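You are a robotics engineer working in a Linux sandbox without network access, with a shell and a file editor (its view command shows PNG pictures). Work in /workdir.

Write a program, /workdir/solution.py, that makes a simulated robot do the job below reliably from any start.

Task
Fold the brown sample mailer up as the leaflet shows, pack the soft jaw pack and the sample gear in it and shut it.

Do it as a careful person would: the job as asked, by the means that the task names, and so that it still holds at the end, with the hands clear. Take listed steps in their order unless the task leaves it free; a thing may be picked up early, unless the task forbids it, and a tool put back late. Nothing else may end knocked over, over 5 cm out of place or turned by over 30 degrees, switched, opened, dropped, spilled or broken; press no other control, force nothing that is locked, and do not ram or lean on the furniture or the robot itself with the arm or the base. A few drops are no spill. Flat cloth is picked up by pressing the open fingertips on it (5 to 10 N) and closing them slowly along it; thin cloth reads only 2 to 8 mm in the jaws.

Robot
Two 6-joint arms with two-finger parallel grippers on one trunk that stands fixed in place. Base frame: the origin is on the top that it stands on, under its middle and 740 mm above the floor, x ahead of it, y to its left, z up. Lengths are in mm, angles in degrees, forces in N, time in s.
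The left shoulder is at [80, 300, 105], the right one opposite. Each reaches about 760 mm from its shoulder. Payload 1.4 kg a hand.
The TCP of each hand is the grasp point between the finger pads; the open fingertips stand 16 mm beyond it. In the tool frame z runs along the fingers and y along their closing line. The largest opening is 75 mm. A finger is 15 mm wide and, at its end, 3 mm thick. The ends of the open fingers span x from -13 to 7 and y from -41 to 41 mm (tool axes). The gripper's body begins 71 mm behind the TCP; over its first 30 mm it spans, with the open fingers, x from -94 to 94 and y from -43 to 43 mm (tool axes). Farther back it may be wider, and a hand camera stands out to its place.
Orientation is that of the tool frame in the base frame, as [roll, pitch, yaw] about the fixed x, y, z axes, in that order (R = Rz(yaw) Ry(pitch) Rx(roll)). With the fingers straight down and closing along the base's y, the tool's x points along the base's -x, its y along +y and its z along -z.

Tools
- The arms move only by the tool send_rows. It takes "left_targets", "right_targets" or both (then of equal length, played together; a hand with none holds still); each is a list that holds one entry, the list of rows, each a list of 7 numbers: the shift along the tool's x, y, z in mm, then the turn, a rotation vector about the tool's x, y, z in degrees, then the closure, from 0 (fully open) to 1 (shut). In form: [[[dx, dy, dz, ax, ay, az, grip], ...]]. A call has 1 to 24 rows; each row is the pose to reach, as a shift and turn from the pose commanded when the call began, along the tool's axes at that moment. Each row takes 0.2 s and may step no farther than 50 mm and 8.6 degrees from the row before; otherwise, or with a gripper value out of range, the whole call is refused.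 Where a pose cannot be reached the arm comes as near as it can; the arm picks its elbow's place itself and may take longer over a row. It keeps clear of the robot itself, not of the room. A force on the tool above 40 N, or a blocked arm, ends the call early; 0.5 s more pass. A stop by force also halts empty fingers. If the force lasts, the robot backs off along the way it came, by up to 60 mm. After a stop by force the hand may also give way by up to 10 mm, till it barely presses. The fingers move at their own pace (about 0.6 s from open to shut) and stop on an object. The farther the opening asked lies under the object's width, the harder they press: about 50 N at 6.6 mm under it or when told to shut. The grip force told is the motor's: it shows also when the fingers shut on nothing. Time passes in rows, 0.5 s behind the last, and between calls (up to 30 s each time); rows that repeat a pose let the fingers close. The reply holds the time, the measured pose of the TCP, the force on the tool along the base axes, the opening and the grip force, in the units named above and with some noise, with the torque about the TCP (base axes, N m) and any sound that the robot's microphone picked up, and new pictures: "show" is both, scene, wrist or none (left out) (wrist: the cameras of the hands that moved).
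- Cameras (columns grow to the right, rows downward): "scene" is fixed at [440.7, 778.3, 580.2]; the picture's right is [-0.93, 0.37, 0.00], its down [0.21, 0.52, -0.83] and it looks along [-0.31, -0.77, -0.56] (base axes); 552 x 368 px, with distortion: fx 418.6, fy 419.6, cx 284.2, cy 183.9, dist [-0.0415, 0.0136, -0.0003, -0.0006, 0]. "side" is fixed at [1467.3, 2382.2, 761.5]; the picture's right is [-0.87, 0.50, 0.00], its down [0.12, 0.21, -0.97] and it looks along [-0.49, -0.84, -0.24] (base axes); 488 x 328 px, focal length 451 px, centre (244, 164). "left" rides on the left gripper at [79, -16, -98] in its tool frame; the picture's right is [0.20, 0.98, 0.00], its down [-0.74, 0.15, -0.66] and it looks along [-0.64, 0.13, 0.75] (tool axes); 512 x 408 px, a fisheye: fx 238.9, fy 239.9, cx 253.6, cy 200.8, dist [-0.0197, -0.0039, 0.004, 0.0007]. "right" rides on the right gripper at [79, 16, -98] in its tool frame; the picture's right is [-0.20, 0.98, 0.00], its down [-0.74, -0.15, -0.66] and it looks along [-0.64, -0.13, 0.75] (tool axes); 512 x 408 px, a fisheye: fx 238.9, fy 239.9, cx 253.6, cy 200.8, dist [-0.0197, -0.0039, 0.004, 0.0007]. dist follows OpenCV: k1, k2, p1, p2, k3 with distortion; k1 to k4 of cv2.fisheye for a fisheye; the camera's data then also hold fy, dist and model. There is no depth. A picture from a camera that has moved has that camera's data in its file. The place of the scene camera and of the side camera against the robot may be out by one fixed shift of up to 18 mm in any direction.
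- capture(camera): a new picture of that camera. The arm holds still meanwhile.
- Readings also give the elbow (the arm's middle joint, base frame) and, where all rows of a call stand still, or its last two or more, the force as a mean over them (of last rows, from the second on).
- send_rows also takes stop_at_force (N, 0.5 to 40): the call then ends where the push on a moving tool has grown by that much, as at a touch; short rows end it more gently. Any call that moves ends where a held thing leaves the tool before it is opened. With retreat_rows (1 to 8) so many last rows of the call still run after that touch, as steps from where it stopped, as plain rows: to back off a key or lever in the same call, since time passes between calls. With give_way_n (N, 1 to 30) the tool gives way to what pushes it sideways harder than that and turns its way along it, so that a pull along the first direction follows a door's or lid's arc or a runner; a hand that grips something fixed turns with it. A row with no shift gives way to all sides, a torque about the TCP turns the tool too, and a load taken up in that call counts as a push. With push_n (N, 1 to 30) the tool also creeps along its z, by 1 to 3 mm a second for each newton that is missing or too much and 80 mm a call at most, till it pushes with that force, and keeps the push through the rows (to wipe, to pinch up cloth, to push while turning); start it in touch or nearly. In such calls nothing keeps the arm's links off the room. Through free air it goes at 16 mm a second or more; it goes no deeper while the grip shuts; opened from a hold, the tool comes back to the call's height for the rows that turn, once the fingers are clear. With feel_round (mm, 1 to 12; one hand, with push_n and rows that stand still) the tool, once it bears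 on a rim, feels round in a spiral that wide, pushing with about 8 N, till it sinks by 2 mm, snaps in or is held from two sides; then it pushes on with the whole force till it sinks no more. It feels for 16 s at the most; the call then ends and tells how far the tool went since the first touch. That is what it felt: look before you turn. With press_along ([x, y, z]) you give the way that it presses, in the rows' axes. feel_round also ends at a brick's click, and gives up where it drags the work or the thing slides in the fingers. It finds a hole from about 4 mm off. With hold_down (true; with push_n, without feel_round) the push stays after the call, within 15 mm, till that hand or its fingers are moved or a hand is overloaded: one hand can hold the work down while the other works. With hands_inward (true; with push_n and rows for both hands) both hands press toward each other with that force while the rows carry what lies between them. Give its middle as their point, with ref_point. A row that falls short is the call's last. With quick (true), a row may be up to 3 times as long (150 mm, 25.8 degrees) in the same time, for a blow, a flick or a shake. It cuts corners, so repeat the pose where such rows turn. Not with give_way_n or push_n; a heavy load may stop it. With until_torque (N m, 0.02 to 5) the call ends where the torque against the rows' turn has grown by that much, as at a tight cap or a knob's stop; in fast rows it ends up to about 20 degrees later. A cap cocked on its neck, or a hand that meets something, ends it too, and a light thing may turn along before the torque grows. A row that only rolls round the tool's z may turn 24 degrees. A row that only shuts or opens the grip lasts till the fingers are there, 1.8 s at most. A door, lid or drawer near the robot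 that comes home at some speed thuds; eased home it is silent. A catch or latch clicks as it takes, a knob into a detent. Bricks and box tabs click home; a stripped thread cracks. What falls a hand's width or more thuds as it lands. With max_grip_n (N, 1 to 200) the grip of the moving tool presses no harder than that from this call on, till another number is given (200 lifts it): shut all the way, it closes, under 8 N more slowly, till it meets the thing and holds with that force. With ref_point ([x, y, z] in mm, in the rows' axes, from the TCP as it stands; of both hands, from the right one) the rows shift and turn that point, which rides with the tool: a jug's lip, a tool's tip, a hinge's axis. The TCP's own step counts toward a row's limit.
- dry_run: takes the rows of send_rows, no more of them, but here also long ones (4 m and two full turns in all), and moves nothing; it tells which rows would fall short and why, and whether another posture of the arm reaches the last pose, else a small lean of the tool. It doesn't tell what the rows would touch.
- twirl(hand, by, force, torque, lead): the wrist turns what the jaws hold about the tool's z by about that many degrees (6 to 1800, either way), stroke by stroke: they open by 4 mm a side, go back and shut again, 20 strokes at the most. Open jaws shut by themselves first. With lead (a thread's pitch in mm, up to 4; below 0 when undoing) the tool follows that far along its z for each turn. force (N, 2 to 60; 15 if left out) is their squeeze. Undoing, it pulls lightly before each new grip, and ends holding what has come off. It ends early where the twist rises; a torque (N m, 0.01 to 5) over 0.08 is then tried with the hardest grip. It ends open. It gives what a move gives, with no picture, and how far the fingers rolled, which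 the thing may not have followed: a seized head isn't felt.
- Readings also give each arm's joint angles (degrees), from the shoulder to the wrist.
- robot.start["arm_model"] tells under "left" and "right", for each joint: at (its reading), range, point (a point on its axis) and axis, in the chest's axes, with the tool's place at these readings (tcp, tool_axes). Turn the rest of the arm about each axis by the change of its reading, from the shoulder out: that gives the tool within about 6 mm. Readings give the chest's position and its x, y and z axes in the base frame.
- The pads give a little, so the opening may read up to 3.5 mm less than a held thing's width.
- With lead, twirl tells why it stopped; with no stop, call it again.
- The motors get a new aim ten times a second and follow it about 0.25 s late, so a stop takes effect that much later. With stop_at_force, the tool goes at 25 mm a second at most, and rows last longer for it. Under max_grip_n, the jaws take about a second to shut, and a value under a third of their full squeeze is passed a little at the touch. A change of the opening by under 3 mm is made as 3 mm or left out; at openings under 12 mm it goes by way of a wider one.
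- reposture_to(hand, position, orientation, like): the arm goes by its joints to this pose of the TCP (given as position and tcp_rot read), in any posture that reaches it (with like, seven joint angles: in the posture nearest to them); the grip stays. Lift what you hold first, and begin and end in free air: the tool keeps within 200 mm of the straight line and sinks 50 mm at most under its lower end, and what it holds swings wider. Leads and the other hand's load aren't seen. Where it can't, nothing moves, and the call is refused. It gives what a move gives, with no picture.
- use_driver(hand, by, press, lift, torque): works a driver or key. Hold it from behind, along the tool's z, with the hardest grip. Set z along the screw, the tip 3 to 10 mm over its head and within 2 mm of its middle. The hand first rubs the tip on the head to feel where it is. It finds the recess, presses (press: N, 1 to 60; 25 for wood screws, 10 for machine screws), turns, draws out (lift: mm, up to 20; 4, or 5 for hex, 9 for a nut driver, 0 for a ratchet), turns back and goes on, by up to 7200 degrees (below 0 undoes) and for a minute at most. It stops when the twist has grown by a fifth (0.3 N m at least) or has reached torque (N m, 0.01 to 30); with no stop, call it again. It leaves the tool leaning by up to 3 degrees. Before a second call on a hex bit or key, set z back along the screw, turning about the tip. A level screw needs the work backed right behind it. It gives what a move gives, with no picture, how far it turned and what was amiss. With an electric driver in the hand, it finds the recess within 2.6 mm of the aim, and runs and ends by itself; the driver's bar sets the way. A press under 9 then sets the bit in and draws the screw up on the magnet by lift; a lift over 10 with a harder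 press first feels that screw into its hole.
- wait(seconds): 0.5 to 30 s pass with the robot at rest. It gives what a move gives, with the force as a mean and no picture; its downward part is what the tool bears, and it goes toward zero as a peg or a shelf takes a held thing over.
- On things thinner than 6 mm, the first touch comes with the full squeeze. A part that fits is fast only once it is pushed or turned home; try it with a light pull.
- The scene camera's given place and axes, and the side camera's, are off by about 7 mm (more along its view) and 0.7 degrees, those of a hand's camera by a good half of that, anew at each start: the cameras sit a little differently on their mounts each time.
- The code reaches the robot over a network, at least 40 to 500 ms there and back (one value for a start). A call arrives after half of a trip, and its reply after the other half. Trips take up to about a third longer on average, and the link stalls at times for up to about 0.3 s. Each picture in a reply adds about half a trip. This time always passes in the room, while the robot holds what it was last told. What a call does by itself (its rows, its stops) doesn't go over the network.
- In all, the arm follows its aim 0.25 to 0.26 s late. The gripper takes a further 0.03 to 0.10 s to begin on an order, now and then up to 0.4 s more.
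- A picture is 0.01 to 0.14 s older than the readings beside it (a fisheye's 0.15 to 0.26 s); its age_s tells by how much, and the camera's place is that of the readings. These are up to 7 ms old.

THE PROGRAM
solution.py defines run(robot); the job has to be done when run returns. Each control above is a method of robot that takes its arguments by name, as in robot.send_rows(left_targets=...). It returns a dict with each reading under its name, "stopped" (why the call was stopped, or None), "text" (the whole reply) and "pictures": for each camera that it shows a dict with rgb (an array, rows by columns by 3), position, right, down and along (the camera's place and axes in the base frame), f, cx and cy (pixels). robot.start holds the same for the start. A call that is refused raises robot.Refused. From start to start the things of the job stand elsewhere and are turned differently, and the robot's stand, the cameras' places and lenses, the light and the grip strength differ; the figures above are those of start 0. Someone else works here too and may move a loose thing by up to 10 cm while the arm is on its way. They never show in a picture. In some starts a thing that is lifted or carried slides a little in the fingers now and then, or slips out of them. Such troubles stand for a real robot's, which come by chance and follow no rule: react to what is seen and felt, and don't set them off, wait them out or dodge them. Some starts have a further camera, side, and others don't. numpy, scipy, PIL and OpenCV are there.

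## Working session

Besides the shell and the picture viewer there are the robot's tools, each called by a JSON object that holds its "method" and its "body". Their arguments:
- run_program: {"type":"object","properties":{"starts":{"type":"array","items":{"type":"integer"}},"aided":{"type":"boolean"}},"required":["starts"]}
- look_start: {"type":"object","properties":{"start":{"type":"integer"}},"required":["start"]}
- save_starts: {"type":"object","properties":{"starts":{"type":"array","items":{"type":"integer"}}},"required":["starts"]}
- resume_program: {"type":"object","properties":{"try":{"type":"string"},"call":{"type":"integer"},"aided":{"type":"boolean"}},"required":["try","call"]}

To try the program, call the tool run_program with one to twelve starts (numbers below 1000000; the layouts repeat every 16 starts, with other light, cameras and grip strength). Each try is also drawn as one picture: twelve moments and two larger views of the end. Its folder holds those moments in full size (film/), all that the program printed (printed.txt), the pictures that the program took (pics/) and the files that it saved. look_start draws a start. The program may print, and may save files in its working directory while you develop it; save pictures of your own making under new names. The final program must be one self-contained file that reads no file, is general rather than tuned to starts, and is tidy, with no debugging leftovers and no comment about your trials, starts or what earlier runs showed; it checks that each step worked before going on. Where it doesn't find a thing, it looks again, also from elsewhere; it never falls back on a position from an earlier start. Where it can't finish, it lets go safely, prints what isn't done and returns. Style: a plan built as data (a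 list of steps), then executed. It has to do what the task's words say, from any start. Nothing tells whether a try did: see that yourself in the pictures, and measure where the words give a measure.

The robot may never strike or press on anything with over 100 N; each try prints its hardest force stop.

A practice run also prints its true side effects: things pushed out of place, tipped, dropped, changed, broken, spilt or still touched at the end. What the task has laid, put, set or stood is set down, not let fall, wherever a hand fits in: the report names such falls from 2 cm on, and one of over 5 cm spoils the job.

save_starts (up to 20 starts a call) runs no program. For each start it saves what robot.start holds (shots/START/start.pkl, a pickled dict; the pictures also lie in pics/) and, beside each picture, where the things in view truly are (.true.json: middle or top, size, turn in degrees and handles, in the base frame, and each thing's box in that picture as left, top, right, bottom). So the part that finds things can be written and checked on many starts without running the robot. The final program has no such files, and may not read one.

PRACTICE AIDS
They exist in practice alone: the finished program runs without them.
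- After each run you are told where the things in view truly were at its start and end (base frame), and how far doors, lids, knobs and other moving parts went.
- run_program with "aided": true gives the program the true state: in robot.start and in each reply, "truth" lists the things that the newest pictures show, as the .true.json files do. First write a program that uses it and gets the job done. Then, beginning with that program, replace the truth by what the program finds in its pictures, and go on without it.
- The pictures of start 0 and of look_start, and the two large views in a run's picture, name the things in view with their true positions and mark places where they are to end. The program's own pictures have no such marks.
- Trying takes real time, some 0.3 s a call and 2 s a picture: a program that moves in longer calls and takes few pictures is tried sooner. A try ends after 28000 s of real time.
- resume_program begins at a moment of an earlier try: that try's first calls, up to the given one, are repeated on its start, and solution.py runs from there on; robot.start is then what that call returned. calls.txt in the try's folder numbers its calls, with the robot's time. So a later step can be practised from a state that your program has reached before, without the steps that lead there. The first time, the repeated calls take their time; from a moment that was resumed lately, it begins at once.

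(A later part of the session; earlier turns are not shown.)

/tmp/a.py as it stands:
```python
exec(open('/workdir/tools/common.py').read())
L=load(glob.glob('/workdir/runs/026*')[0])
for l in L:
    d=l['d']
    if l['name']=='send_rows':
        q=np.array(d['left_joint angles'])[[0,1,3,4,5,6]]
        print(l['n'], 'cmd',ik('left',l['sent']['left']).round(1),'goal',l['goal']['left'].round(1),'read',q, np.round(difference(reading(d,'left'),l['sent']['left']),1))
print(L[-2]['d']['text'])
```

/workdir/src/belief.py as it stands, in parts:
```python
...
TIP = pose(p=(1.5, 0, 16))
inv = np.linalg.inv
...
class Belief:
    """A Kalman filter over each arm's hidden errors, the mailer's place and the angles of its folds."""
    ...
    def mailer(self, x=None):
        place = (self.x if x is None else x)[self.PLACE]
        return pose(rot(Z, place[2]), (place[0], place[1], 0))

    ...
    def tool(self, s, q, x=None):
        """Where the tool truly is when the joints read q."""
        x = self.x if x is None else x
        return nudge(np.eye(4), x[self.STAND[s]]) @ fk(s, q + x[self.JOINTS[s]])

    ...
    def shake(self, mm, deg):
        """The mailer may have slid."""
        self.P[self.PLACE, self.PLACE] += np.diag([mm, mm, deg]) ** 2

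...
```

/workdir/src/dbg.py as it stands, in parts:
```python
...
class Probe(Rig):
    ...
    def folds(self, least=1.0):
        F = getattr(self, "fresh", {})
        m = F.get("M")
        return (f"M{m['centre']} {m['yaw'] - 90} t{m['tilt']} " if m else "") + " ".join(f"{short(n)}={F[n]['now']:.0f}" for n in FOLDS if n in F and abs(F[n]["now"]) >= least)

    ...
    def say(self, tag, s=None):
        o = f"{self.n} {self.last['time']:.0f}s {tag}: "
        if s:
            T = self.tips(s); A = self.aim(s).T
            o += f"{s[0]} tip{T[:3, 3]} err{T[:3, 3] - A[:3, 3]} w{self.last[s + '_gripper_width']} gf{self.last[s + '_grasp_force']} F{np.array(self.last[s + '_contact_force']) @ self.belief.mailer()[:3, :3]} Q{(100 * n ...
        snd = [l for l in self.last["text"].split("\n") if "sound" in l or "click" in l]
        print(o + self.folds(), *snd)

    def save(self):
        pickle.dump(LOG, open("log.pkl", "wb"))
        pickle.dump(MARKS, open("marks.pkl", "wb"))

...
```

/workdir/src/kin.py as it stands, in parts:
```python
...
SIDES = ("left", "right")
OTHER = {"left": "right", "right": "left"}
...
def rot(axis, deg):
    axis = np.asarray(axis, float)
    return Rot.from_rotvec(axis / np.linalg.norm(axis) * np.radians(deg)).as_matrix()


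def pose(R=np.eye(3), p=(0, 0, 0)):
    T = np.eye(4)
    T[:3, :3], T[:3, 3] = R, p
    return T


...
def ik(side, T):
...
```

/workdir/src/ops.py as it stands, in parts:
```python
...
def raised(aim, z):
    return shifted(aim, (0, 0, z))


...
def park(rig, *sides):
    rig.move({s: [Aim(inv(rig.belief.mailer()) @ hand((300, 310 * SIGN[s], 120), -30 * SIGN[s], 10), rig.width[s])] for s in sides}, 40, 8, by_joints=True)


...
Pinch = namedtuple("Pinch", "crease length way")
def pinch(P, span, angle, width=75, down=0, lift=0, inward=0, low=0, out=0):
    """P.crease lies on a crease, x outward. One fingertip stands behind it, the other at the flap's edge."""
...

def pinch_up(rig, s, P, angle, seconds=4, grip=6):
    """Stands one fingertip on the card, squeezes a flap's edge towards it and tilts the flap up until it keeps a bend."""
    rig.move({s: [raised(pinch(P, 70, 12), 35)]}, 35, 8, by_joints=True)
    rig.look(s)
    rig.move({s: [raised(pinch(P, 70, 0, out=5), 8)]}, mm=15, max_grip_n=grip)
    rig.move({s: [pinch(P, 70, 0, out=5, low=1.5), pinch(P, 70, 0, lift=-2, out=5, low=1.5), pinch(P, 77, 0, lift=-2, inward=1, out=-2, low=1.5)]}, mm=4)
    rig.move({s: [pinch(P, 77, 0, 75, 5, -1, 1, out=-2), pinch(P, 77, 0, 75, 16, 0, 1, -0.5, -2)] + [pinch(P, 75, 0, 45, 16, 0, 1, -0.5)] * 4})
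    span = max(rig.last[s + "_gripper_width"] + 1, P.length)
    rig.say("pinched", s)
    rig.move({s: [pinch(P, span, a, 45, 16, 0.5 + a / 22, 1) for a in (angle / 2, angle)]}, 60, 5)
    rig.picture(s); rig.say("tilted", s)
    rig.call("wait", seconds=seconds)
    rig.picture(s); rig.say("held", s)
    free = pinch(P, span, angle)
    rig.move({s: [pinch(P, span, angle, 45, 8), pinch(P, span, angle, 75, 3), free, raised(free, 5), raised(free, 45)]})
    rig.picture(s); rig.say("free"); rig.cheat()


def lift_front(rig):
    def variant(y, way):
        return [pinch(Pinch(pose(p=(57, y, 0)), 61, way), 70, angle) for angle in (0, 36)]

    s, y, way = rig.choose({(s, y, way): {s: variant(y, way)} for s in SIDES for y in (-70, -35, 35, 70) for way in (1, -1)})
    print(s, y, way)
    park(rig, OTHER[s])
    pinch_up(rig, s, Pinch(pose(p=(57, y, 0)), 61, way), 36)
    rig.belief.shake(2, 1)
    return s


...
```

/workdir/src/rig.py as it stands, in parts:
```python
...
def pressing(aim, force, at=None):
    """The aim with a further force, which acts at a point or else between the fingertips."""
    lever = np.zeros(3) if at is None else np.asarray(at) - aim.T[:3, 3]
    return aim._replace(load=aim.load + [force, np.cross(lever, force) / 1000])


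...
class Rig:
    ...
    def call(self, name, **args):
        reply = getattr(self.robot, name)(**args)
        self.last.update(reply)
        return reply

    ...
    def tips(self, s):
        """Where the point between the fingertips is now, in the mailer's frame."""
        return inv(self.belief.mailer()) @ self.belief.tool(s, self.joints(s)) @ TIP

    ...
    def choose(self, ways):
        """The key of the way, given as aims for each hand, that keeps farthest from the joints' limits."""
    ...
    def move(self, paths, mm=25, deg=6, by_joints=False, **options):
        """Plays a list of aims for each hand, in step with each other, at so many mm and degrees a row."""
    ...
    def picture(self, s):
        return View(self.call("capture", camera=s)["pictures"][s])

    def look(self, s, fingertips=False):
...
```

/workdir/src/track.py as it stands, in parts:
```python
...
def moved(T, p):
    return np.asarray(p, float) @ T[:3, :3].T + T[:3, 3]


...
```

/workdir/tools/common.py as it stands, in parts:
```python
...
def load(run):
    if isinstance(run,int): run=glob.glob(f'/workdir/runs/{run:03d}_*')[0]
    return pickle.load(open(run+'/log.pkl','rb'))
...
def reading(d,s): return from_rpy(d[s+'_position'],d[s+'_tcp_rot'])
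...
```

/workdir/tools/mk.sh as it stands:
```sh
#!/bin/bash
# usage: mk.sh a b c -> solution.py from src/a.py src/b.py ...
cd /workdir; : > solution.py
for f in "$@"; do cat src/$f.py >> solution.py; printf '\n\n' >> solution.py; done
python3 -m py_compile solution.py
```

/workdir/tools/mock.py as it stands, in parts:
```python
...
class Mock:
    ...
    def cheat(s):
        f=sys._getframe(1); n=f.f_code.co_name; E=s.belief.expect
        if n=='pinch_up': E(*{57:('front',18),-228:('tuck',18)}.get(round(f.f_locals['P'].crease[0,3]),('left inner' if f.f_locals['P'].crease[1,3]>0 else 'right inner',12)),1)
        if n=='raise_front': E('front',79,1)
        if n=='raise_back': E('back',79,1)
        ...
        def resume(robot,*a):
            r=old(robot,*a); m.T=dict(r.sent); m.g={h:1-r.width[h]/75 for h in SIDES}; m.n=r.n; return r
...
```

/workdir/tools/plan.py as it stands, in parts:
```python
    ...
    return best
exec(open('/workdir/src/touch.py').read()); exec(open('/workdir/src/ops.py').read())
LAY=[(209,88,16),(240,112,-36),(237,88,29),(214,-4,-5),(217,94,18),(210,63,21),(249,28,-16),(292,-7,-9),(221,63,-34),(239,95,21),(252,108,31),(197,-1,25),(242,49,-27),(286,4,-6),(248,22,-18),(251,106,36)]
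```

{"method": "resume_program", "body": {"try": "021_start4", "call": 47, "aided": true}}

```text
start 4: the program ran to its end; ended at 123 s after 15 calls; force stops 0; side effects: none; picture: runs/030_start4/film.png
truly, at the start (base frame, mm): brown sample mailer middle [217.0, 94.0, 2.0], turned 108.0 degrees; soft jaw pack middle [228.0, 372.0, 10.0], turned 27.0 degrees; brown sample mailer inside top [213.0, 93.0, 3.0], turned 108.0 degrees; sample gear middle [283.0, -300.0, 9.0], turned 20.0 degrees; thumb nut middle [315.0, -388.0, 7.0], turned 90.0 degrees; brown sample mailer right front ear middle [260.0, 235.0, 2.0], turned to -0.0 degrees (shut 90.0, open 0.0); thumb nut middle [250.0, -388.0, 7.0], turned 90.0 degrees; brown sample mailer front wall middle [299.0, 122.0, 2.0], turned to 0.0 degrees (shut 90.0, open 0.0); saddle clamp middle [255.0, -468.0, 8.0], turned 97.0 degrees; brown sample mailer right outer wall middle [176.0, 216.0, 2.0], turned to 0.0 degrees (shut 90.0, open 0.0); brown sample mailer right wall top middle [166.0, 248.0, 2.0], turned to -0.0 degrees (shut 90.0, open 0.0); ribbed hand grip middle [165.0, -379.0, 24.0], turned 90.0 degrees; brown sample mailer left inner wall middle [279.0, -92.0, 2.0], turned to 0.0 degrees (shut 90.0, open 0.0); brown sample mailer right inner wall middle [155.0, 280.0, 2.0], turned to 0.0 degrees (shut 90.0, open 0.0); knob holder middle [165.0, -378.0, 4.0], turned 90.0 degrees; brown sample mailer left wall top middle [269.0, -60.0, 2.0], turned to 0.0 degrees (shut 90.0, open 0.0)
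truly, at the end (base frame, mm): brown sample mailer middle [254.0, 107.0, 2.0], turned -179.0 degrees; soft jaw pack middle [228.0, 372.0, 10.0], turned 27.0 degrees; brown sample mailer inside top [254.0, 103.0, 3.0], turned -179.0 degrees; sample gear middle [283.0, -300.0, 9.0], turned 20.0 degrees; brown sample mailer tuck flap middle [259.0, -147.0, 2.0], turned to 0.2 degrees (shut 90.0, open 0.0); brown sample mailer lid middle [257.0, -66.0, 2.0], turned to 0.0 degrees (shut 90.0, open 0.0); brown sample mailer right lid wing middle [148.0, -68.0, 2.0], turned to 0.5 degrees (shut 90.0, open 0.0); thumb nut middle [315.0, -388.0, 7.0], turned 90.0 degrees; thumb nut middle [250.0, -388.0, 7.0], turned 90.0 degrees; brown sample mailer back wall middle [256.0, 20.0, 2.0], turned to -0.0 degrees (shut 90.0, open 0.0); brown sample mailer right back ear middle [136.0, 19.0, 2.0], turned to 0.5 degrees (shut 90.0, open 0.0); ribbed hand grip middle [165.0, -379.0, 24.0], turned 90.0 degrees; brown sample mailer left lid wing middle [367.0, -64.0, 2.0], turned to 0.2 degrees (shut 90.0, open 0.0); knob holder middle [165.0, -378.0, 4.0], turned 90.0 degrees; saddle clamp middle [255.0, -468.0, 8.0], turned 97.0 degrees; brown sample mailer left back ear middle [376.0, 24.0, 2.0], turned to 0.2 degrees (shut 90.0, open 0.0)
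truly, parts that move: brown sample mailer right front ear turns from 90 (shut) to 0 (open) degrees: -0 at the start, -0.1 to -0 on the way, -0.1 at the end; brown sample mailer front wall turns from 90 (shut) to 0 (open) degrees: 0 at the start, 0 to 78.5 on the way, 78.5 at the end; brown sample mailer right outer wall turns from 90 (shut) to 0 (open) degrees: 0 at the start, 0 to 0.1 on the way, 0.1 at the end; brown sample mailer right wall top turns from 90 (shut) to 0 (open) degrees: -0 at the start, -0 to -0 on the way, -0 at the end; brown sample mailer left inner wall turns from 90 (shut) to 0 (open) degrees: 0 at the start, 0 to 0 on the way, 0 at the end; brown sample mailer right inner wall turns from 90 (shut) to 0 (open) degrees: 0 at the start, 0 to 0 on the way, -0 at the end; brown sample mailer left wall top turns from 90 (shut) to 0 (open) degrees: 0 at the start, 0 to 0 on the way, 0 at the end; brown sample mailer back wall turns from 90 (shut) to 0 (open) degrees: 0 at the start, 0 to 0 on the way, -0 at the end
54 109s pinched: l tip[-249.    46.     1.9] err[-2.5  1.   0.2] w67.3 gf6.4 F[ 0.1  0.7 14. ] Q[ -3 -48   1] M[255.0, 109.0, 2.0] -269.0 t0 
56 111s tilted: l tip[-236.8   45.5   12.5] err[ 8.7  0.5 -4.8] w48.1 gf0.0 F[ 0.2  0.8 13.2] Q[ -3 -22  -1] M[254.0, 107.0, 2.0] -269.0 t0 
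58 117s held: l tip[-235.7   46.    11.7] err[ 9.8  1.  -5.6] w44.7 gf0.0 F[ 0.4  0.4 13.3] Q[ -1 -19  -1] M[254.0, 107.0, 2.0] -269.0 t0 
60 120s free: M[254.0, 107.0, 2.0] -269.0 t0 
62 120s expected [258.4 108.5  91. ] seen [256.9 105.8  91.7] score 0.98: M[254.0, 107.0, 2.0] -269.0 t0
```

```bash
cd /workdir; cat runs/024*/printed.txt | cut -c1-220; python3 - <<'E'
exec(open('/workdir/tools/common.py').read())
for r in ('030','029'):
  L=load(glob.glob(f'/workdir/runs/{r}*')[0])
  print([(l['n'],l['d']['left_gripper_width'],l['d']['left_grasp_force']) for l in L if 'left_gripper_width' in l['d']][:24])
print([l['d']['text'] for l in L][7][-600:])
E
```

```text
(9, 5, 14, 0): near -231.3 far -284.2 z[ 1.5 -0.6] gf 6.0 N 16.4 -> 45.8 0.1 M[256.0, 109.0, 2.0] -269.0 t0 front=78
(9, 12, 14, 0): near -228.8 far -284.6 z[ 1.4 -0.6] gf 9.1 N 15.9 -> 55.4 6.9 M[256.0, 107.0, 2.0] -269.0 t0 front=78 tuck=14
(9, 17, 17, 0): near -228.2 far -286.1 z[ 1.  -0.9] gf 9.3 N 18.1 -> 57.4 6.5 M[256.0, 104.0, 2.0] -269.0 t0 front=78 tuck=14
(6, 12, 14, 0): near -228.1 far -285.2 z[ 1.1 -0.9] gf 8.6 N 16.3 -> 56.5 6.5 M[256.0, 102.0, 2.0] -269.0 t0 front=78 tuck=14
(6, 17, 17, 0): near -227.7 far -287.1 z[ 0.5 -1.4] gf 3.6 N 19.0 -> 56.2 4.9 M[256.0, 100.0, 2.0] -269.0 t0 front=78 tuck=14
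(9, 12, 14, 4): near -231.7 far -285.4 z[ 1. -1.] gf 11.2 N 15.8 -> 53.2 8.7 M[256.0, 98.0, 2.0] -269.0 t0 front=78 tuck=13
108 188s butt (4, 8): r tip[-255.    10.7    3.4] err[ 3.2  0.7 -0.1] w51.3 gf1.9 F[-2.8 -0.7  4. ] Q[-10  19  -5] M[256.0, 98.0, 2.0] -269.0 t0 front=78
110 190s   up: r tip[-243.3    7.5   20.5] err[13.3 -2.5  3.7] w51.0 gf0.0 F[-1.   1.2 -1. ] Q[1 2 4] M[256.0, 98.0, 2.0] -269.0 t0 front=78
118 205s butt (7, 8): r tip[-253.7   11.9    3.6] err[4.5 1.9 0.1] w51.4 gf3.2 F[-7.   0.2  5.6] Q[-1 26 -1] M[256.0, 98.0, 2.0] -269.0 t0 front=78
120 207s   up: r tip[-253.4   11.9   14.2] err[ 3.2  1.9 -2.6] w51.4 gf2.5 F[-4.9 -0.5 -1.8] Q[-1 11  1] M[256.0, 98.0, 2.0] -269.0 t0 front=78 lid=2 tuck=5
128 222s butt (7, 20): r tip[-255.9    9.4    9.3] err[ 3.6 -0.6  0.7] w51.4 gf3.4 F[-7.4  1.   4. ] Q[ 3 23 -1] M[256.0, 97.0, 2.0] -269.0 t0 front=78
130 224s   up: r tip[-240.1   10.9   24.9] err[17.8  0.9  3.1] w51.0 gf0.0 F[-0.5 -0.5 -0.9] Q[1 8 4] M[256.0, 97.0, 2.0] -269.0 t0 front=78
138 239s butt (4, 20): r tip[-256.8    9.5    9. ] err[ 2.7 -0.5  0.5] w51.3 gf1.1 F[-4.8  1.2  4.1] Q[-4 18  2] M[256.0, 96.0, 2.0] -269.0 t0 front=78
140 241s   up: r tip[-247.9    9.7   24.6] err[10.  -0.3  2.8] w51.0 gf0.1 F[-1.  -1.6 -0.6] Q[0 5 1] M[256.0, 96.0, 2.0] -269.0 t0 front=78
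[(48, 30.4, 0.1), (49, 75.0, 0.0), (50, 75.0, 0.0), (52, 75.0, 0.1), (53, 75.0, 0.1), (54, 67.3, 6.4), (55, 48.1, 0.0), (57, 44.7, 0.0), (59, 75.0, 0.0)]
[(48, 30.4, 0.1), (49, 75.0, 0.0), (50, 75.0, 0.0), (52, 75.0, 0.1), (53, 74.5, 0.1), (54, 65.4, 6.5), (55, 65.0, 4.2), (57, 75.0, 0.1), (58, 75.0, 0.0), (60, 75.0, 0.1), (61, 75.0, 0.1), (62, 70.5, 8.5), (63, 70.0, 6.0), (65, 75.0, 0.2), (66, 75.0, 0.1), (68, 75.0, 0.1), (69, 75.0, 0.0), (70, 68.1, 7.2), (71, 67.6, 4.5), (73, 74.8, 0.0), (74, 74.8, 0.1), (76, 74.8, 0.0), (77, 74.5, 0.0), (78, 64.8, 9.6)]
er_width: 65.0
left_grasp_force: 4.2
left_joint angles: [74.6, 37.0, 0.0, 78.1, 58.5, 86.9, -105.2]
left_elbow: [108.1, 127.0, 316.0]
right_position: [294.0, -311.1, 138.3]
right_tcp_rot: [179.1, 8.1, -150.6]
right_contact_force: [0.9, 0.2, 0.2]
right_torque: [0.0, 0.0, 0.01]
right_gripper_width: 75.0
right_grasp_force: 0.1
right_joint angles: [-0.9, -6.0, 0.0, 106.3, 73.1, 85.1, -30.0]
right_elbow: [53.1, -300.2, 368.1]
left joints allow a turn about the tool's z of: [10.0, -230.0]
chest position: [0.0, -0.0, 105.0]
chest axes: [[1.0, 0.0, 0.0001], [0.0, 1.0, -0.0001], [-0.0001, 0.0001, 1.0]]
```

```bash
cd /workdir; python3 - <<'E'
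s=open('src/ops.py').read()
a=s.index("def pinch_up"); b=s.index("def lift_front")
new='''def pinch_up(rig, s, P, angle, seconds=4, grip=200, steps=4):
    """Stands one fingertip on the card, squeezes a flap's edge towards it and tilts the flap up until it keeps a bend."""
    rig.move({s: [raised(pinch(P, 70, 12), 35)]}, 35, 8, by_joints=True)
    rig.look(s)
    rig.move({s: [raised(pinch(P, 70, 0, out=5), 8)]}, mm=15, max_grip_n=grip)
    rig.move({s: [pinch(P, 70, 0, out=5, low=1.5), pinch(P, 70, 0, lift=-2, out=5, low=1.5), pinch(P, 77, 0, lift=-2, inward=1, out=-2, low=1.5),
                  pinch(P, 77, 0, 75, 5, -2, 1, 1, -2), pinch(P, 77, 0, 75, 15, -2, 3, 0.5, -2)]}, mm=4)
    stages = zip(np.linspace(0, angle, steps), 71.9 - 3.1 * np.arange(steps))
    path = [pinch(P, w + 1, a, w, 15, a / 20 - (a == 0), 3) for a, w in stages]
    rig.move({s: [path[0]] + path}, 60, 8)
    rig.picture(s); rig.say("tilted", s)
    if seconds:
        rig.call("wait", seconds=seconds)
        rig.picture(s); rig.say("held", s)
    free = pinch(P, path[-1].width + 1, angle)
    rig.move({s: [pressing(free, -6 * Z), free, raised(free, 5), raised(free, 45)]})
    rig.picture(s); rig.cheat()
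    if seconds: rig.say("free")


'''
open('src/ops.py','w').write(s[:a]+new+s[b:])
E
cat > src/e13.py <<'E'
def run(robot):
    r = Probe.resume(robot, "021", "cal")
    try:
        def best(creases, L, top):
            s, k, way = r.choose({(s, k, way): {s: [pinch(Pinch(C, L, way), 70, a) for a in (0, top)]} for s in SIDES for k, C in enumerate(creases) for way in (1, -1)})
            print(s, k, way); park(r, OTHER[s]); return s, Pinch(creases[k], L, way)
        s, P = best([pose(p=(57, y, 0)) for y in (-70, -35, 35, 70)], 61, 36)
        for k in range(5):
            pinch_up(r, s, P, 12, 0, 200, 2); r.belief.shake(2, 1)
        pinch_up(r, s, P, 36); r.belief.shake(2, 1)
        for g in (-1, 1):
            s, P = best([pose(rot(Z, 90 * g), (x, g * 166.3, 0)) for x in (-35, 0, 35)], 59.4, 40)
            for k in range(2):
                pinch_up(r, s, P, 16, 0, 200, 2); r.belief.shake(2, 1)
            pinch_up(r, s, P, 42); r.belief.shake(2, 1)
    finally:
        r.save()
E
tools/mk.sh kin cam model track belief rig touch dbg ops e13; python3 tools/mock.py 4 2>&1 | tail
```

```text
call 98 ['pinch_up'] rig.move({s: [pinch(P, 70, 0, out=5, low=1.5), pinch(P, 70, : {'left own base': (9, '')}
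call 99 ['pinch_up'] rig.move({s: [path[0]] + path}, 60, 8): {'left own base': (19, '')}
call 105 ['pinch_up'] rig.move({s: [raised(pinch(P, 70, 0, out=5), 8)]}, mm=15, ma: {'left own base': (11, '')}
call 106 ['pinch_up'] rig.move({s: [pinch(P, 70, 0, out=5, low=1.5), pinch(P, 70, : {'left own base': (9, '')}
call 107 ['pinch_up'] rig.move({s: [path[0]] + path}, 60, 8): {'left own base': (19, '')}
call 113 ['pinch_up'] rig.move({s: [raised(pinch(P, 70, 0, out=5), 8)]}, mm=15, ma: {'left own base': (11, '')}
call 114 ['pinch_up'] rig.move({s: [pinch(P, 70, 0, out=5, low=1.5), pinch(P, 70, : {'left own base': (9, '')}
call 115 ['pinch_up'] rig.move({s: [path[0]] + path}, 60, 8): {'left own base': (19, '')}
call 119 ['pinch_up'] rig.move({s: [pressing(free, -6 * Z), free, raised(free, 5),: {'left joint': (3, '4')}
mock done 120 calls 109 s
```

```bash
cd /workdir; sed -i 's/for g in (-1, 1):/for g in (-1,):/' src/e13.py; tools/mk.sh kin cam model track belief rig touch dbg ops e13; python3 tools/mock.py 4 2>&1 | tail -3
```

```text
mock done 92 calls 78 s
```

{"method": "resume_program", "body": {"try": "021_start4", "call": 14, "aided": true}}

```text
start 4: the program ran to its end; ended at 155 s after 78 calls; force stops 0; side effects: none; picture: runs/031_start4/film.png
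truly, at the start (base frame, mm): brown sample mailer middle [217.0, 94.0, 2.0], turned 108.0 degrees; soft jaw pack middle [228.0, 372.0, 10.0], turned 27.0 degrees; brown sample mailer inside top [213.0, 93.0, 3.0], turned 108.0 degrees; sample gear middle [283.0, -300.0, 9.0], turned 20.0 degrees; thumb nut middle [315.0, -388.0, 7.0], turned 90.0 degrees; brown sample mailer right front ear middle [260.0, 235.0, 2.0], turned to -0.0 degrees (shut 90.0, open 0.0); thumb nut middle [250.0, -388.0, 7.0], turned 90.0 degrees; brown sample mailer front wall middle [299.0, 122.0, 2.0], turned to 0.0 degrees (shut 90.0, open 0.0); saddle clamp middle [255.0, -468.0, 8.0], turned 97.0 degrees; brown sample mailer right outer wall middle [176.0, 216.0, 2.0], turned to 0.0 degrees (shut 90.0, open 0.0); brown sample mailer right wall top middle [166.0, 248.0, 2.0], turned to -0.0 degrees (shut 90.0, open 0.0); ribbed hand grip middle [165.0, -379.0, 24.0], turned 90.0 degrees; brown sample mailer left inner wall middle [279.0, -92.0, 2.0], turned to 0.0 degrees (shut 90.0, open 0.0); brown sample mailer right inner wall middle [155.0, 280.0, 2.0], turned to 0.0 degrees (shut 90.0, open 0.0); knob holder middle [165.0, -378.0, 4.0], turned 90.0 degrees; brown sample mailer left wall top middle [269.0, -60.0, 2.0], turned to 0.0 degrees (shut 90.0, open 0.0)
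truly, at the end (base frame, mm): brown sample mailer middle [215.0, 99.0, 2.0], turned 109.0 degrees; soft jaw pack middle [228.0, 372.0, 10.0], turned 27.0 degrees; brown sample mailer inside top [212.0, 98.0, 3.0], turned 109.0 degrees; sample gear middle [283.0, -300.0, 9.0], turned 20.0 degrees; brown sample mailer left inner wall middle [278.0, -86.0, 8.0], turned to 11.9 degrees (shut 90.0, open 0.0); brown sample mailer left wall top middle [268.0, -55.0, 2.0], turned to 0.1 degrees (shut 90.0, open 0.0); brown sample mailer left outer wall middle [257.0, -23.0, 2.0], turned to -0.0 degrees (shut 90.0, open 0.0); brown sample mailer left back ear middle [173.0, -42.0, 2.0], turned to 0.1 degrees (shut 90.0, open 0.0); thumb nut middle [315.0, -388.0, 7.0], turned 90.0 degrees; brown sample mailer left front ear middle [335.0, 13.0, 2.0], turned to 0.1 degrees (shut 90.0, open 0.0); thumb nut middle [250.0, -388.0, 7.0], turned 90.0 degrees; brown sample mailer left lid wing middle [87.0, -60.0, 2.0], turned to 0.1 degrees (shut 90.0, open 0.0); ribbed hand grip middle [165.0, -379.0, 24.0], turned 90.0 degrees; knob holder middle [165.0, -378.0, 4.0], turned 90.0 degrees; brown sample mailer back wall middle [133.0, 71.0, 2.0], turned to -0.0 degrees (shut 90.0, open 0.0); saddle clamp middle [255.0, -468.0, 8.0], turned 97.0 degrees
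truly, parts that move: brown sample mailer right front ear turns from 90 (shut) to 0 (open) degrees: -0 at the start, -0 to 0.1 on the way, 0 at the end; brown sample mailer front wall turns from 90 (shut) to 0 (open) degrees: 0 at the start, 0 to 1.3 on the way, 0.4 at the end; brown sample mailer right outer wall turns from 90 (shut) to 0 (open) degrees: 0 at the start, 0 to 0.2 on the way, 0.2 at the end; brown sample mailer right wall top turns from 90 (shut) to 0 (open) degrees: -0 at the start, -0 to -0 on the way, -0 at the end; brown sample mailer left inner wall turns from 90 (shut) to 0 (open) degrees: 0 at the start, -0.2 to 29.6 on the way, 11.9 at the end; brown sample mailer right inner wall turns from 90 (shut) to 0 (open) degrees: 0 at the start, 0 to 0 on the way, 0 at the end; brown sample mailer left wall top turns from 90 (shut) to 0 (open) degrees: 0 at the start, 0 to 11.5 on the way, 0.1 at the end; brown sample mailer left outer wall turns from 90 (shut) to 0 (open) degrees: 0 at the start, -0.2 to 0.1 on the way, -0 at the end
left 1 -1
21 34s tilted: l tip[ 80.  -37.9   8.1] err[-2.6 -2.9  0.2] w68.0 gf0.1 F[ 3.   0.1 15.2] Q[ 3 47  1] M[217.0, 94.0, 2.0] 18.0 t0 front=1
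29 46s tilted: l tip[ 80.5 -38.5   7.9] err[-2.1 -3.5 -0. ] w68.0 gf0.0 F[ 3.3 -1.6 14.6] Q[ 3 43  0] M[217.0, 94.0, 2.0] 18.0 t0 
37 59s tilted: l tip[ 81.  -38.2   8.2] err[-1.6 -3.2  0.3] w68.0 gf0.0 F[ 2.2 -1.  15.4] Q[ 3 47 -2] M[217.0, 94.0, 2.0] 18.0 t0 
45 72s tilted: l tip[ 80.1 -37.7   7.8] err[-2.5 -2.7 -0. ] w68.1 gf0.1 F[ 3.1 -1.5 14.9] Q[ 5 48 -5] M[217.0, 94.0, 2.0] 18.0 t0 
53 84s tilted: l tip[ 80.  -38.5   7.7] err[-2.6 -3.5 -0.2] w68.0 gf0.1 F[ 3.1 -0.9 14.6] Q[ 4 45 -1] M[217.0, 93.0, 2.0] 18.0 t0 
61 97s tilted: l tip[ 71.1 -38.2  18.8] err[-9.7 -3.2 -0.8] w61.3 gf0.1 F[ 0.9 -0.2 16.9] Q[ 2 30 -1] M[217.0, 93.0, 2.0] 18.0 t0 
63 103s held: l tip[ 71.  -38.2  18.7] err[-9.8 -3.2 -0.9] w61.3 gf0.0 F[ 0.9  0.1 17.5] Q[ 4 37  3] M[217.0, 93.0, 2.0] 18.0 t0 
65 106s free: M[217.0, 94.0, 2.0] 18.0 t0 
left 0 -1
72 120s tilted: l tip[ -35.9 -187.6    9.3] err[-0.9  2.3 -0.4] w70.0 gf5.0 F[-0.5 -4.1 14.8] Q[46 -5 -1] M[217.0, 95.0, 2.0] 18.0 t0 rt=8 ri=8
80 132s tilted: l tip[ -37.4 -187.7    8.9] err[-2.4  2.2 -0.8] w68.8 gf1.4 F[-0.6 -5.2 15. ] Q[46  0  3] M[216.0, 96.0, 2.0] 18.0 t0 rt=8 ri=8
88 145s tilted: l tip[ -35.2 -183.3   21.4] err[-0.2  3.4 -0.1] w62.5 gf0.0 F[-1.7 -1.3 12.2] Q[27 -5 -6] M[215.0, 99.0, 2.0] 19.0 t0 rt=12 ri=29
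90 151s held: l tip[ -35.3 -183.2   21.3] err[-0.3  3.6 -0.2] w62.5 gf0.0 F[-1.4 -1.1 11.2] Q[27 -5 -2] M[215.0, 99.0, 2.0] 19.0 t0 rt=11 ri=30
92 154s free: M[215.0, 99.0, 2.0] 19.0 t0 ri=12
```

```bash
cd /workdir; cat > /tmp/a.py <<'E'
exec(open('/workdir/tools/common.py').read())
L=load(glob.glob('/workdir/runs/031*')[0])
for l in L:
    d=l['d']
    if l['name']=='send_rows' and (l['n']<31 or 66<l['n']<80):
        B=Belief(l['mounts']);B.x=l['x']; s='left'
        T=inv(B.mailer())@B.tool(s,ik(s,reading(d,s)))@TIP; W=d[s+'_gripper_width']
        G=inv(B.mailer())@B.tool(s,l['goal'][s])@TIP
        print(l['n'],W,d[s+'_grasp_force'],moved(T,[(0,W/2,0),(0,-W/2,0)]).round(1).tolist(),'goal',moved(G,[(0,W/2,0),(0,-W/2,0)]).round(1).tolist(),(np.array(d[s+'_contact_force'])@B.mailer()[:3,:3]).round(1))
E
python3 /tmp/a.py; python3 tools/show.py 31 2 2.2 crop=120,120,400,330 ov 17 21 72 88
```

```text
15 75.0 0.0 [[157.2, 65.8, 59.4], [86.0, 89.3, 59.4]] goal [[157.6, 65.9, 60.0], [86.4, 89.5, 60.1]] [0.9 0.4 0.3]
16 75.0 0.1 [[118.2, -35.6, 47.3], [43.9, -35.4, 37.0]] goal [[119.6, -35.0, 48.1], [45.4, -35.0, 37.6]] [ 0.1  0.8 -0.5]
18 75.0 0.0 [[122.5, -34.1, 7.5], [47.6, -33.8, 10.7]] goal [[123.0, -35.0, 8.0], [48.0, -35.0, 11.0]] [0.4 0.5 0.3]
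19 74.7 0.1 [[120.6, -38.2, 1.1], [45.9, -38.1, 3.3]] goal [[115.8, -35.0, -0.5], [41.2, -35.0, 3.0]] [ 4.5 -0.3 17.2]
20 68.0 0.1 [[113.7, -37.8, 12.6], [46.3, -38.0, 3.6]] goal [[116.3, -35.0, 12.6], [48.9, -35.0, 3.1]] [ 3.   0.1 15.2]
22 75.0 0.1 [[120.9, -34.8, 60.8], [46.7, -34.9, 49.8]] goal [[119.7, -35.0, 58.1], [45.5, -35.0, 47.6]] [ 0.1  0.2 -0.6]
24 75.0 0.2 [[120.1, -34.3, 48.3], [45.9, -34.5, 37.1]] goal [[119.6, -35.0, 48.1], [45.4, -35.0, 37.6]] [ 0.2 -0.3 -0.1]
26 75.0 0.0 [[123.0, -36.8, 7.1], [48.1, -36.4, 10.2]] goal [[123.0, -35.0, 8.0], [48.0, -35.0, 11.0]] [-1.   3.6  0. ]
27 74.5 0.0 [[120.4, -38.7, 0.3], [46.0, -38.7, 2.8]] goal [[115.7, -35.0, -0.5], [41.3, -35.0, 3.0]] [ 3.9  0.6 18.3]
28 68.0 0.0 [[114.2, -38.4, 12.3], [46.8, -38.6, 3.4]] goal [[116.3, -35.0, 12.6], [48.9, -35.0, 3.1]] [ 3.3 -1.6 14.6]
30 75.0 0.1 [[120.2, -34.4, 60.8], [46.1, -34.3, 49.6]] goal [[119.7, -35.0, 58.1], [45.5, -35.0, 47.6]] [ 0.1  0.2 -0.2]
67 75.0 0.1 [[-37.2, -227.1, 47.4], [-36.8, -152.8, 37.3]] goal [[-35.0, -227.4, 47.7], [-35.0, -153.0, 37.6]] [ 0.3  2.1 -0.9]
69 75.0 0.0 [[-36.0, -230.5, 8.1], [-35.6, -155.5, 11.4]] goal [[-35.0, -230.7, 8.0], [-35.0, -155.7, 11.0]] [-0.1  3.5 -1.4]
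70 74.7 0.0 [[-37.4, -226.6, -0.5], [-36.7, -151.9, 2.4]] goal [[-35.0, -223.5, -0.5], [-35.0, -148.9, 3.0]] [-0.9 -1.9 15.4]
71 70.0 5.0 [[-36.2, -222.0, 15.9], [-35.6, -153.2, 2.8]] goal [[-35.0, -224.2, 16.5], [-35.0, -155.5, 2.9]] [-0.5 -4.1 14.8]
73 75.0 0.0 [[-37.2, -227.1, 63.3], [-36.4, -153.6, 48.5]] goal [[-35.0, -226.6, 62.0], [-35.0, -153.1, 47.4]] [-0.5  0.4 -0.8]
75 75.0 0.0 [[-36.1, -226.9, 46.7], [-35.3, -152.5, 36.8]] goal [[-35.0, -227.4, 47.7], [-35.0, -153.0, 37.6]] [-0.6  3.6 -0.1]
77 75.0 0.0 [[-36.8, -230.0, 7.3], [-36.1, -155.1, 10.3]] goal [[-35.0, -230.7, 8.0], [-35.0, -155.7, 11.0]] [ 0.2  3.2 -0.2]
78 74.7 0.0 [[-38.0, -227.2, -0.6], [-37.2, -152.5, 2.1]] goal [[-35.0, -223.5, -0.5], [-35.0, -148.9, 3.0]] [-0.8 -2.9 17.7]
79 68.8 1.4 [[-37.8, -221.5, 15.3], [-37.1, -153.9, 2.5]] goal [[-35.0, -223.6, 16.4], [-35.0, -156.1, 3.0]] [-0.6 -5.2 15. ]
```

View /workdir/pics/m.png

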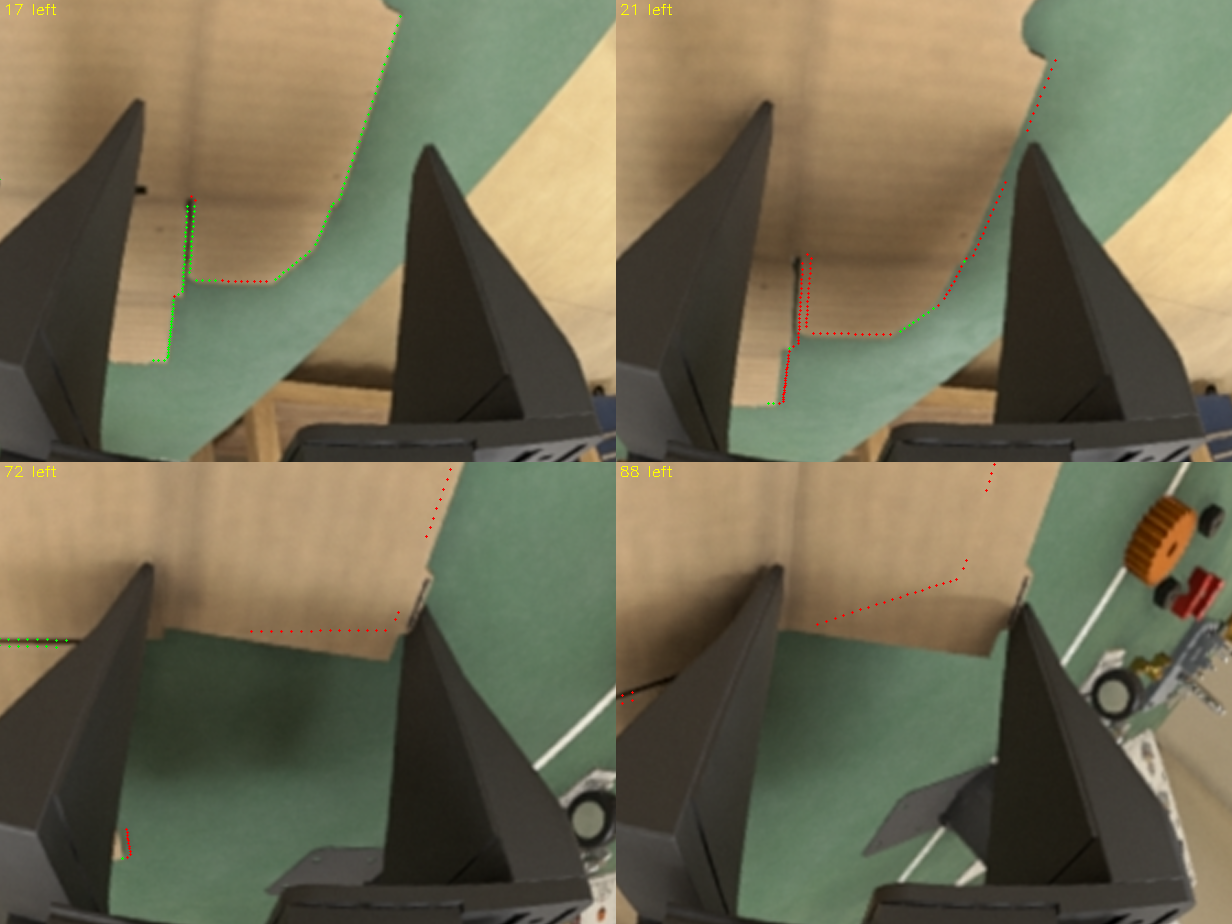

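```bash
cd /workdir; python3 - <<'E'
s=open('src/ops.py').read()
a=s.index("    rig.move({s: [pinch(P, 70, 0, out=5, low=1.5), pinch"); b=s.index("    rig.picture(s); rig.say(\"tilted\"")
new='''    rig.move({s: [pinch(P, 70, 0, out=5, low=1.5), pinch(P, 70, 0, lift=-1.5, out=5, low=1.5), pinch(P, 82, 0, lift=-1.5, inward=1.2, out=-7, low=1.5)]}, mm=4)
    edge = moved(inv(P.crease) @ rig.tips(s), (0, -P.way * 37.5, 0))
    print("edge", edge)
    P = P._replace(crease=P.crease @ pose(p=(edge[0] - P.length, edge[1], 0)))
    stages = zip(np.linspace(0, angle, steps), 71.9 - 3.1 * np.arange(steps))
    path = [pinch(P, w + 1, a, w, 15, a / 20 - (a == 0), 3) for a, w in stages]
    rig.move({s: [pinch(P, 75, 0, 75, 5, -1.5, 2.5, 1), pinch(P, 75, 0, 75, 15, -1.5, 3, 0.5), path[0]] + path}, 60, 8)
'''
open('src/ops.py','w').write(s[:a]+new+s[b:])
E
sed -i 's/for x in (-35, 0, 35)/for x in (0,)/' src/e13.py
tools/mk.sh kin cam model track belief rig touch dbg ops e13; python3 tools/mock.py 4 2>&1 | tail -3
```

```text
mock done 92 calls 80 s
```

{"method": "resume_program", "body": {"try": "021_start4", "call": 14, "aided": true}}

```text
start 4: the program ran to its end; ended at 157 s after 78 calls; force stops 0; side effects: none; picture: runs/032_start4/film.png
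truly, at the start (base frame, mm): brown sample mailer middle [217.0, 94.0, 2.0], turned 108.0 degrees; soft jaw pack middle [228.0, 372.0, 10.0], turned 27.0 degrees; brown sample mailer inside top [213.0, 93.0, 3.0], turned 108.0 degrees; sample gear middle [283.0, -300.0, 9.0], turned 20.0 degrees; thumb nut middle [315.0, -388.0, 7.0], turned 90.0 degrees; brown sample mailer right front ear middle [260.0, 235.0, 2.0], turned to -0.0 degrees (shut 90.0, open 0.0); thumb nut middle [250.0, -388.0, 7.0], turned 90.0 degrees; brown sample mailer front wall middle [299.0, 122.0, 2.0], turned to 0.0 degrees (shut 90.0, open 0.0); saddle clamp middle [255.0, -468.0, 8.0], turned 97.0 degrees; brown sample mailer right outer wall middle [176.0, 216.0, 2.0], turned to 0.0 degrees (shut 90.0, open 0.0); brown sample mailer right wall top middle [166.0, 248.0, 2.0], turned to -0.0 degrees (shut 90.0, open 0.0); ribbed hand grip middle [165.0, -379.0, 24.0], turned 90.0 degrees; brown sample mailer left inner wall middle [279.0, -92.0, 2.0], turned to 0.0 degrees (shut 90.0, open 0.0); brown sample mailer right inner wall middle [155.0, 280.0, 2.0], turned to 0.0 degrees (shut 90.0, open 0.0); knob holder middle [165.0, -378.0, 4.0], turned 90.0 degrees; brown sample mailer left wall top middle [269.0, -60.0, 2.0], turned to 0.0 degrees (shut 90.0, open 0.0)
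truly, at the end (base frame, mm): brown sample mailer middle [202.0, 95.0, 2.0], turned 107.0 degrees; soft jaw pack middle [228.0, 372.0, 10.0], turned 27.0 degrees; brown sample mailer inside top [198.0, 94.0, 3.0], turned 107.0 degrees; sample gear middle [283.0, -300.0, 9.0], turned 20.0 degrees; brown sample mailer left inner wall middle [260.0, -92.0, 3.0], turned to 0.8 degrees (shut 90.0, open 0.0); brown sample mailer left wall top middle [250.0, -61.0, 2.0], turned to 1.3 degrees (shut 90.0, open 0.0); brown sample mailer left outer wall middle [240.0, -28.0, 2.0], turned to -0.0 degrees (shut 90.0, open 0.0); brown sample mailer left back ear middle [155.0, -45.0, 2.0], turned to 0.1 degrees (shut 90.0, open 0.0); brown sample mailer left front ear middle [319.0, 6.0, 2.0], turned to 0.0 degrees (shut 90.0, open 0.0); thumb nut middle [315.0, -388.0, 7.0], turned 90.0 degrees; thumb nut middle [250.0, -388.0, 7.0], turned 90.0 degrees; ribbed hand grip middle [165.0, -379.0, 24.0], turned 90.0 degrees; brown sample mailer left lid wing middle [69.0, -61.0, 2.0], turned to 0.0 degrees (shut 90.0, open 0.0); knob holder middle [165.0, -378.0, 4.0], turned 90.0 degrees; saddle clamp middle [255.0, -468.0, 8.0], turned 97.0 degrees; brown sample mailer back wall middle [119.0, 69.0, 2.0], turned to -0.0 degrees (shut 90.0, open 0.0)
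truly, parts that move: brown sample mailer right front ear turns from 90 (shut) to 0 (open) degrees: -0 at the start, -0 to -0 on the way, 0 at the end; brown sample mailer front wall turns from 90 (shut) to 0 (open) degrees: 0 at the start, 0 to 12.3 on the way, 0 at the end; brown sample mailer right outer wall turns from 90 (shut) to 0 (open) degrees: 0 at the start, 0 to 0.2 on the way, 0.2 at the end; brown sample mailer right wall top turns from 90 (shut) to 0 (open) degrees: -0 at the start, -0 to -0 on the way, -0 at the end; brown sample mailer left inner wall turns from 90 (shut) to 0 (open) degrees: 0 at the start, -0.2 to 8.2 on the way, 0.8 at the end; brown sample mailer right inner wall turns from 90 (shut) to 0 (open) degrees: 0 at the start, 0 to 0 on the way, 0 at the end; brown sample mailer left wall top turns from 90 (shut) to 0 (open) degrees: 0 at the start, -0.1 to 8.2 on the way, 1.3 at the end; brown sample mailer left outer wall turns from 90 (shut) to 0 (open) degrees: 0 at the start, -0.1 to 0.5 on the way, -0 at the end
left 1 -1
edge [56.6 -2.3  1.1]
21 34s tilted: l tip[ 76.6 -39.4   8.2] err[-1.6 -2.1  0.4] w69.8 gf7.6 F[ 3.6 -0.5 15.1] Q[ 5 69 -9] M[216.0, 93.0, 2.0] 18.0 t0 front=12
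edge [55.7 -2.8  0.6]
29 47s tilted: l tip[ 75.5 -39.6   8. ] err[-1.8 -1.8  0.1] w70.3 gf6.7 F[ 4.2 -0.  15.6] Q[ 5 70 -5] M[213.0, 92.0, 2.0] 18.0 t0 front=12
edge [56.7 -2.3  1. ]
37 60s tilted: l tip[ 76.  -39.    7.9] err[-2.3 -1.6  0. ] w70.3 gf8.9 F[ 5.  -0.7 15.4] Q[ 3 73 -8] M[212.0, 91.0, 2.0] 18.0 t0 front=12
edge [55.2 -2.5  0.6]
45 72s tilted: l tip[ 75.1 -39.    8. ] err[-1.8 -1.5  0.2] w70.3 gf7.0 F[ 4.8 -1.3 14.8] Q[ 3 69 -6] M[210.0, 90.0, 2.0] 18.0 t0 front=12
edge [56.1 -2.9  0.5]
53 85s tilted: l tip[ 74.9 -39.9   8. ] err[-2.8 -2.   0.1] w68.0 gf0.1 F[ 1.8 -1.6 16.4] Q[ 2 50 -7] M[206.0, 88.0, 2.0] 17.0 t0 
edge [55.9 -3.2  0.7]
61 99s tilted: l tip[ 68.4 -40.7  19.2] err[-7.4 -2.5 -0.4] w61.0 gf0.1 F[ 1.  -0.1 16.8] Q[ 4 32  2] M[203.0, 86.0, 2.0] 17.0 t0 
63 105s held: l tip[ 68.3 -40.6  19.2] err[-7.5 -2.4 -0.4] w61.0 gf0.0 F[ 0.9  0.1 16.5] Q[ 2 32  0] M[203.0, 86.0, 2.0] 17.0 t0 
65 108s free: M[203.0, 86.0, 2.0] 17.0 t0 
left 0 -1
edge [55.7  0.2  1.8]
72 122s tilted: l tip[  -0.3 -184.3    9.1] err[-0.5  1.8 -0.6] w69.8 gf4.7 F[-0.2 -4.5 15.2] Q[46 -4  3] M[202.0, 88.0, 2.0] 17.0 t0 rt=8 ri=8
edge [54.8  1.7  1.3]
80 134s tilted: l tip[   0.9 -183.2    9.2] err[-0.8  2.1 -0.6] w70.0 gf4.9 F[-1.4 -3.1 15.8] Q[49 -6  3] M[202.0, 91.0, 2.0] 17.0 t0 rt=8 ri=8
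edge [55.3  0.4  1.2]
88 148s tilted: l tip[  -0.5 -177.    20. ] err[-0.9  5.7 -1.5] w61.0 gf0.0 F[-2.2  1.1 11.5] Q[20 -2  1] M[202.0, 95.0, 2.0] 17.0 t0 rt=2
90 154s held: l tip[  -0.3 -176.9   20. ] err[-0.8  5.8 -1.5] w61.0 gf0.0 F[-1.8 -0.7 11.6] Q[22 -4  3] M[202.0, 95.0, 2.0] 17.0 t0 rt=2
92 156s free: M[202.0, 95.0, 2.0] 17.0 t0 rt=1
```

```bash
cd /workdir; grep -h gripped runs/021*/printed.txt; python3 - <<'E'
s=open('src/ops.py').read()
a=s.index("def pinch_up"); b=s.index("def lift_front")
new='''def pinch_up(rig, s, P, angle, seconds=5, rise=0.1):
    """Stands one fingertip on the card, squeezes a flap's edge towards it and tilts the flap up until it keeps a bend."""
    rig.move({s: [raised(pinch(P, 70, 12), 35)]}, 35, 8, by_joints=True)
    rig.look(s)
    rig.move({s: [raised(pinch(P, 70, 0, out=5), 8)]}, mm=15, max_grip_n=6)
    rig.move({s: [pinch(P, 70, 0, out=5, low=1.5), pinch(P, 70, 0, lift=-2, out=5, low=1.5), pinch(P, 81, 0, lift=-2, inward=1.2, out=-6, low=1.5)]}, mm=4)
    edge = moved(inv(P.crease) @ rig.tips(s), (0, -P.way * 37.5, 0))
    P = P._replace(crease=P.crease @ pose(p=(edge[0] - P.length, edge[1], 0)))
    rig.move({s: [pinch(P, 75, 0, 75, 5, -2, 2, 1), pinch(P, 75, 0, 75, 15, -2, 2.5, 0.5)] + [pinch(P, 73, 0, 45, 15, -2, 2.5, 0.5)] * 4})
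    o = f"edge {edge} {rig.last[s + '_gripper_width']}/{rig.last[s + '_grasp_force']}"
    for k, a in enumerate(np.linspace(0, angle, 1 + int(np.ceil(angle / 10)))[1:]):
        span = max(rig.last[s + "_gripper_width"] + 1, P.length)
        rig.move({s: [pinch(P, span, a, 45, 15, a / 20, 2.5)]}, 60, 5, max_grip_n=6 + rise * (k + 1))
        rig.picture(s); o += f" | {a:.0f}: {rig.last[s + '_gripper_width']}/{rig.last[s + '_grasp_force']} {rig.folds().split('t0')[-1]}"
        if rig.last[s + "_gripper_width"] < P.length - 4: break
    else:
        rig.call("wait", seconds=seconds)
    free = pinch(P, span, a)
    rig.move({s: [pinch(P, span, a, 45, 8), pressing(free, -3 * Z), free, raised(free, 5), raised(free, 45)]})
    rig.picture(s); rig.cheat(); print(o, "->", rig.folds())


'''
open('src/ops.py','w').write(s[:a]+new+s[b:])
E
cat > src/e13.py <<'E'
def run(robot):
    r = Probe.resume(robot, "021", "cal")
    try:
        def best(creases, L, top):
            s, k, way = r.choose({(s, k, way): {s: [pinch(Pinch(C, L, way), 70, a) for a in (0, top)]} for s in SIDES for k, C in enumerate(creases) for way in (1, -1)})
            print(s, k, way); park(r, OTHER[s]); return s, Pinch(creases[k], L, way)
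        s, P = best([pose(p=(57, y, 0)) for y in (-70, -35, 35, 70)], 61, 36)
        for a, t, rise in ((12, 0.5, 0.1), (12, 0.5, 2), (12, 0.5, 0), (18, 5, 0.1), (18, 5, 2), (36, 5, 2)):
            pinch_up(r, s, P, a, t, rise); r.belief.shake(2, 1)
        s, P = best([pose(rot(Z, -90), (x, -166.3, 0)) for x in (0,)], 59.4, 40)
        for a, t, rise in ((20, 0.5, 0.1), (30, 5, 0.1), (30, 5, 2), (45, 5, 2)):
            pinch_up(r, s, P, a, t, rise); r.belief.shake(2, 1)
    finally:
        r.save()
E
tools/mk.sh kin cam model track belief rig touch dbg ops e13; python3 tools/mock.py 4 2>&1 | tail -3
```

```text
43 84s gripped: l tip[64.2 37.6 33.1] err[-0.8  2.6 -3.5] w2.5 gf27.6 F[ 0.5 -0.8  0.3] Q[2 3 3] M[217.0, 94.0, 2.0] 19.0 t0 front=78
mock done 106 calls 97 s
```

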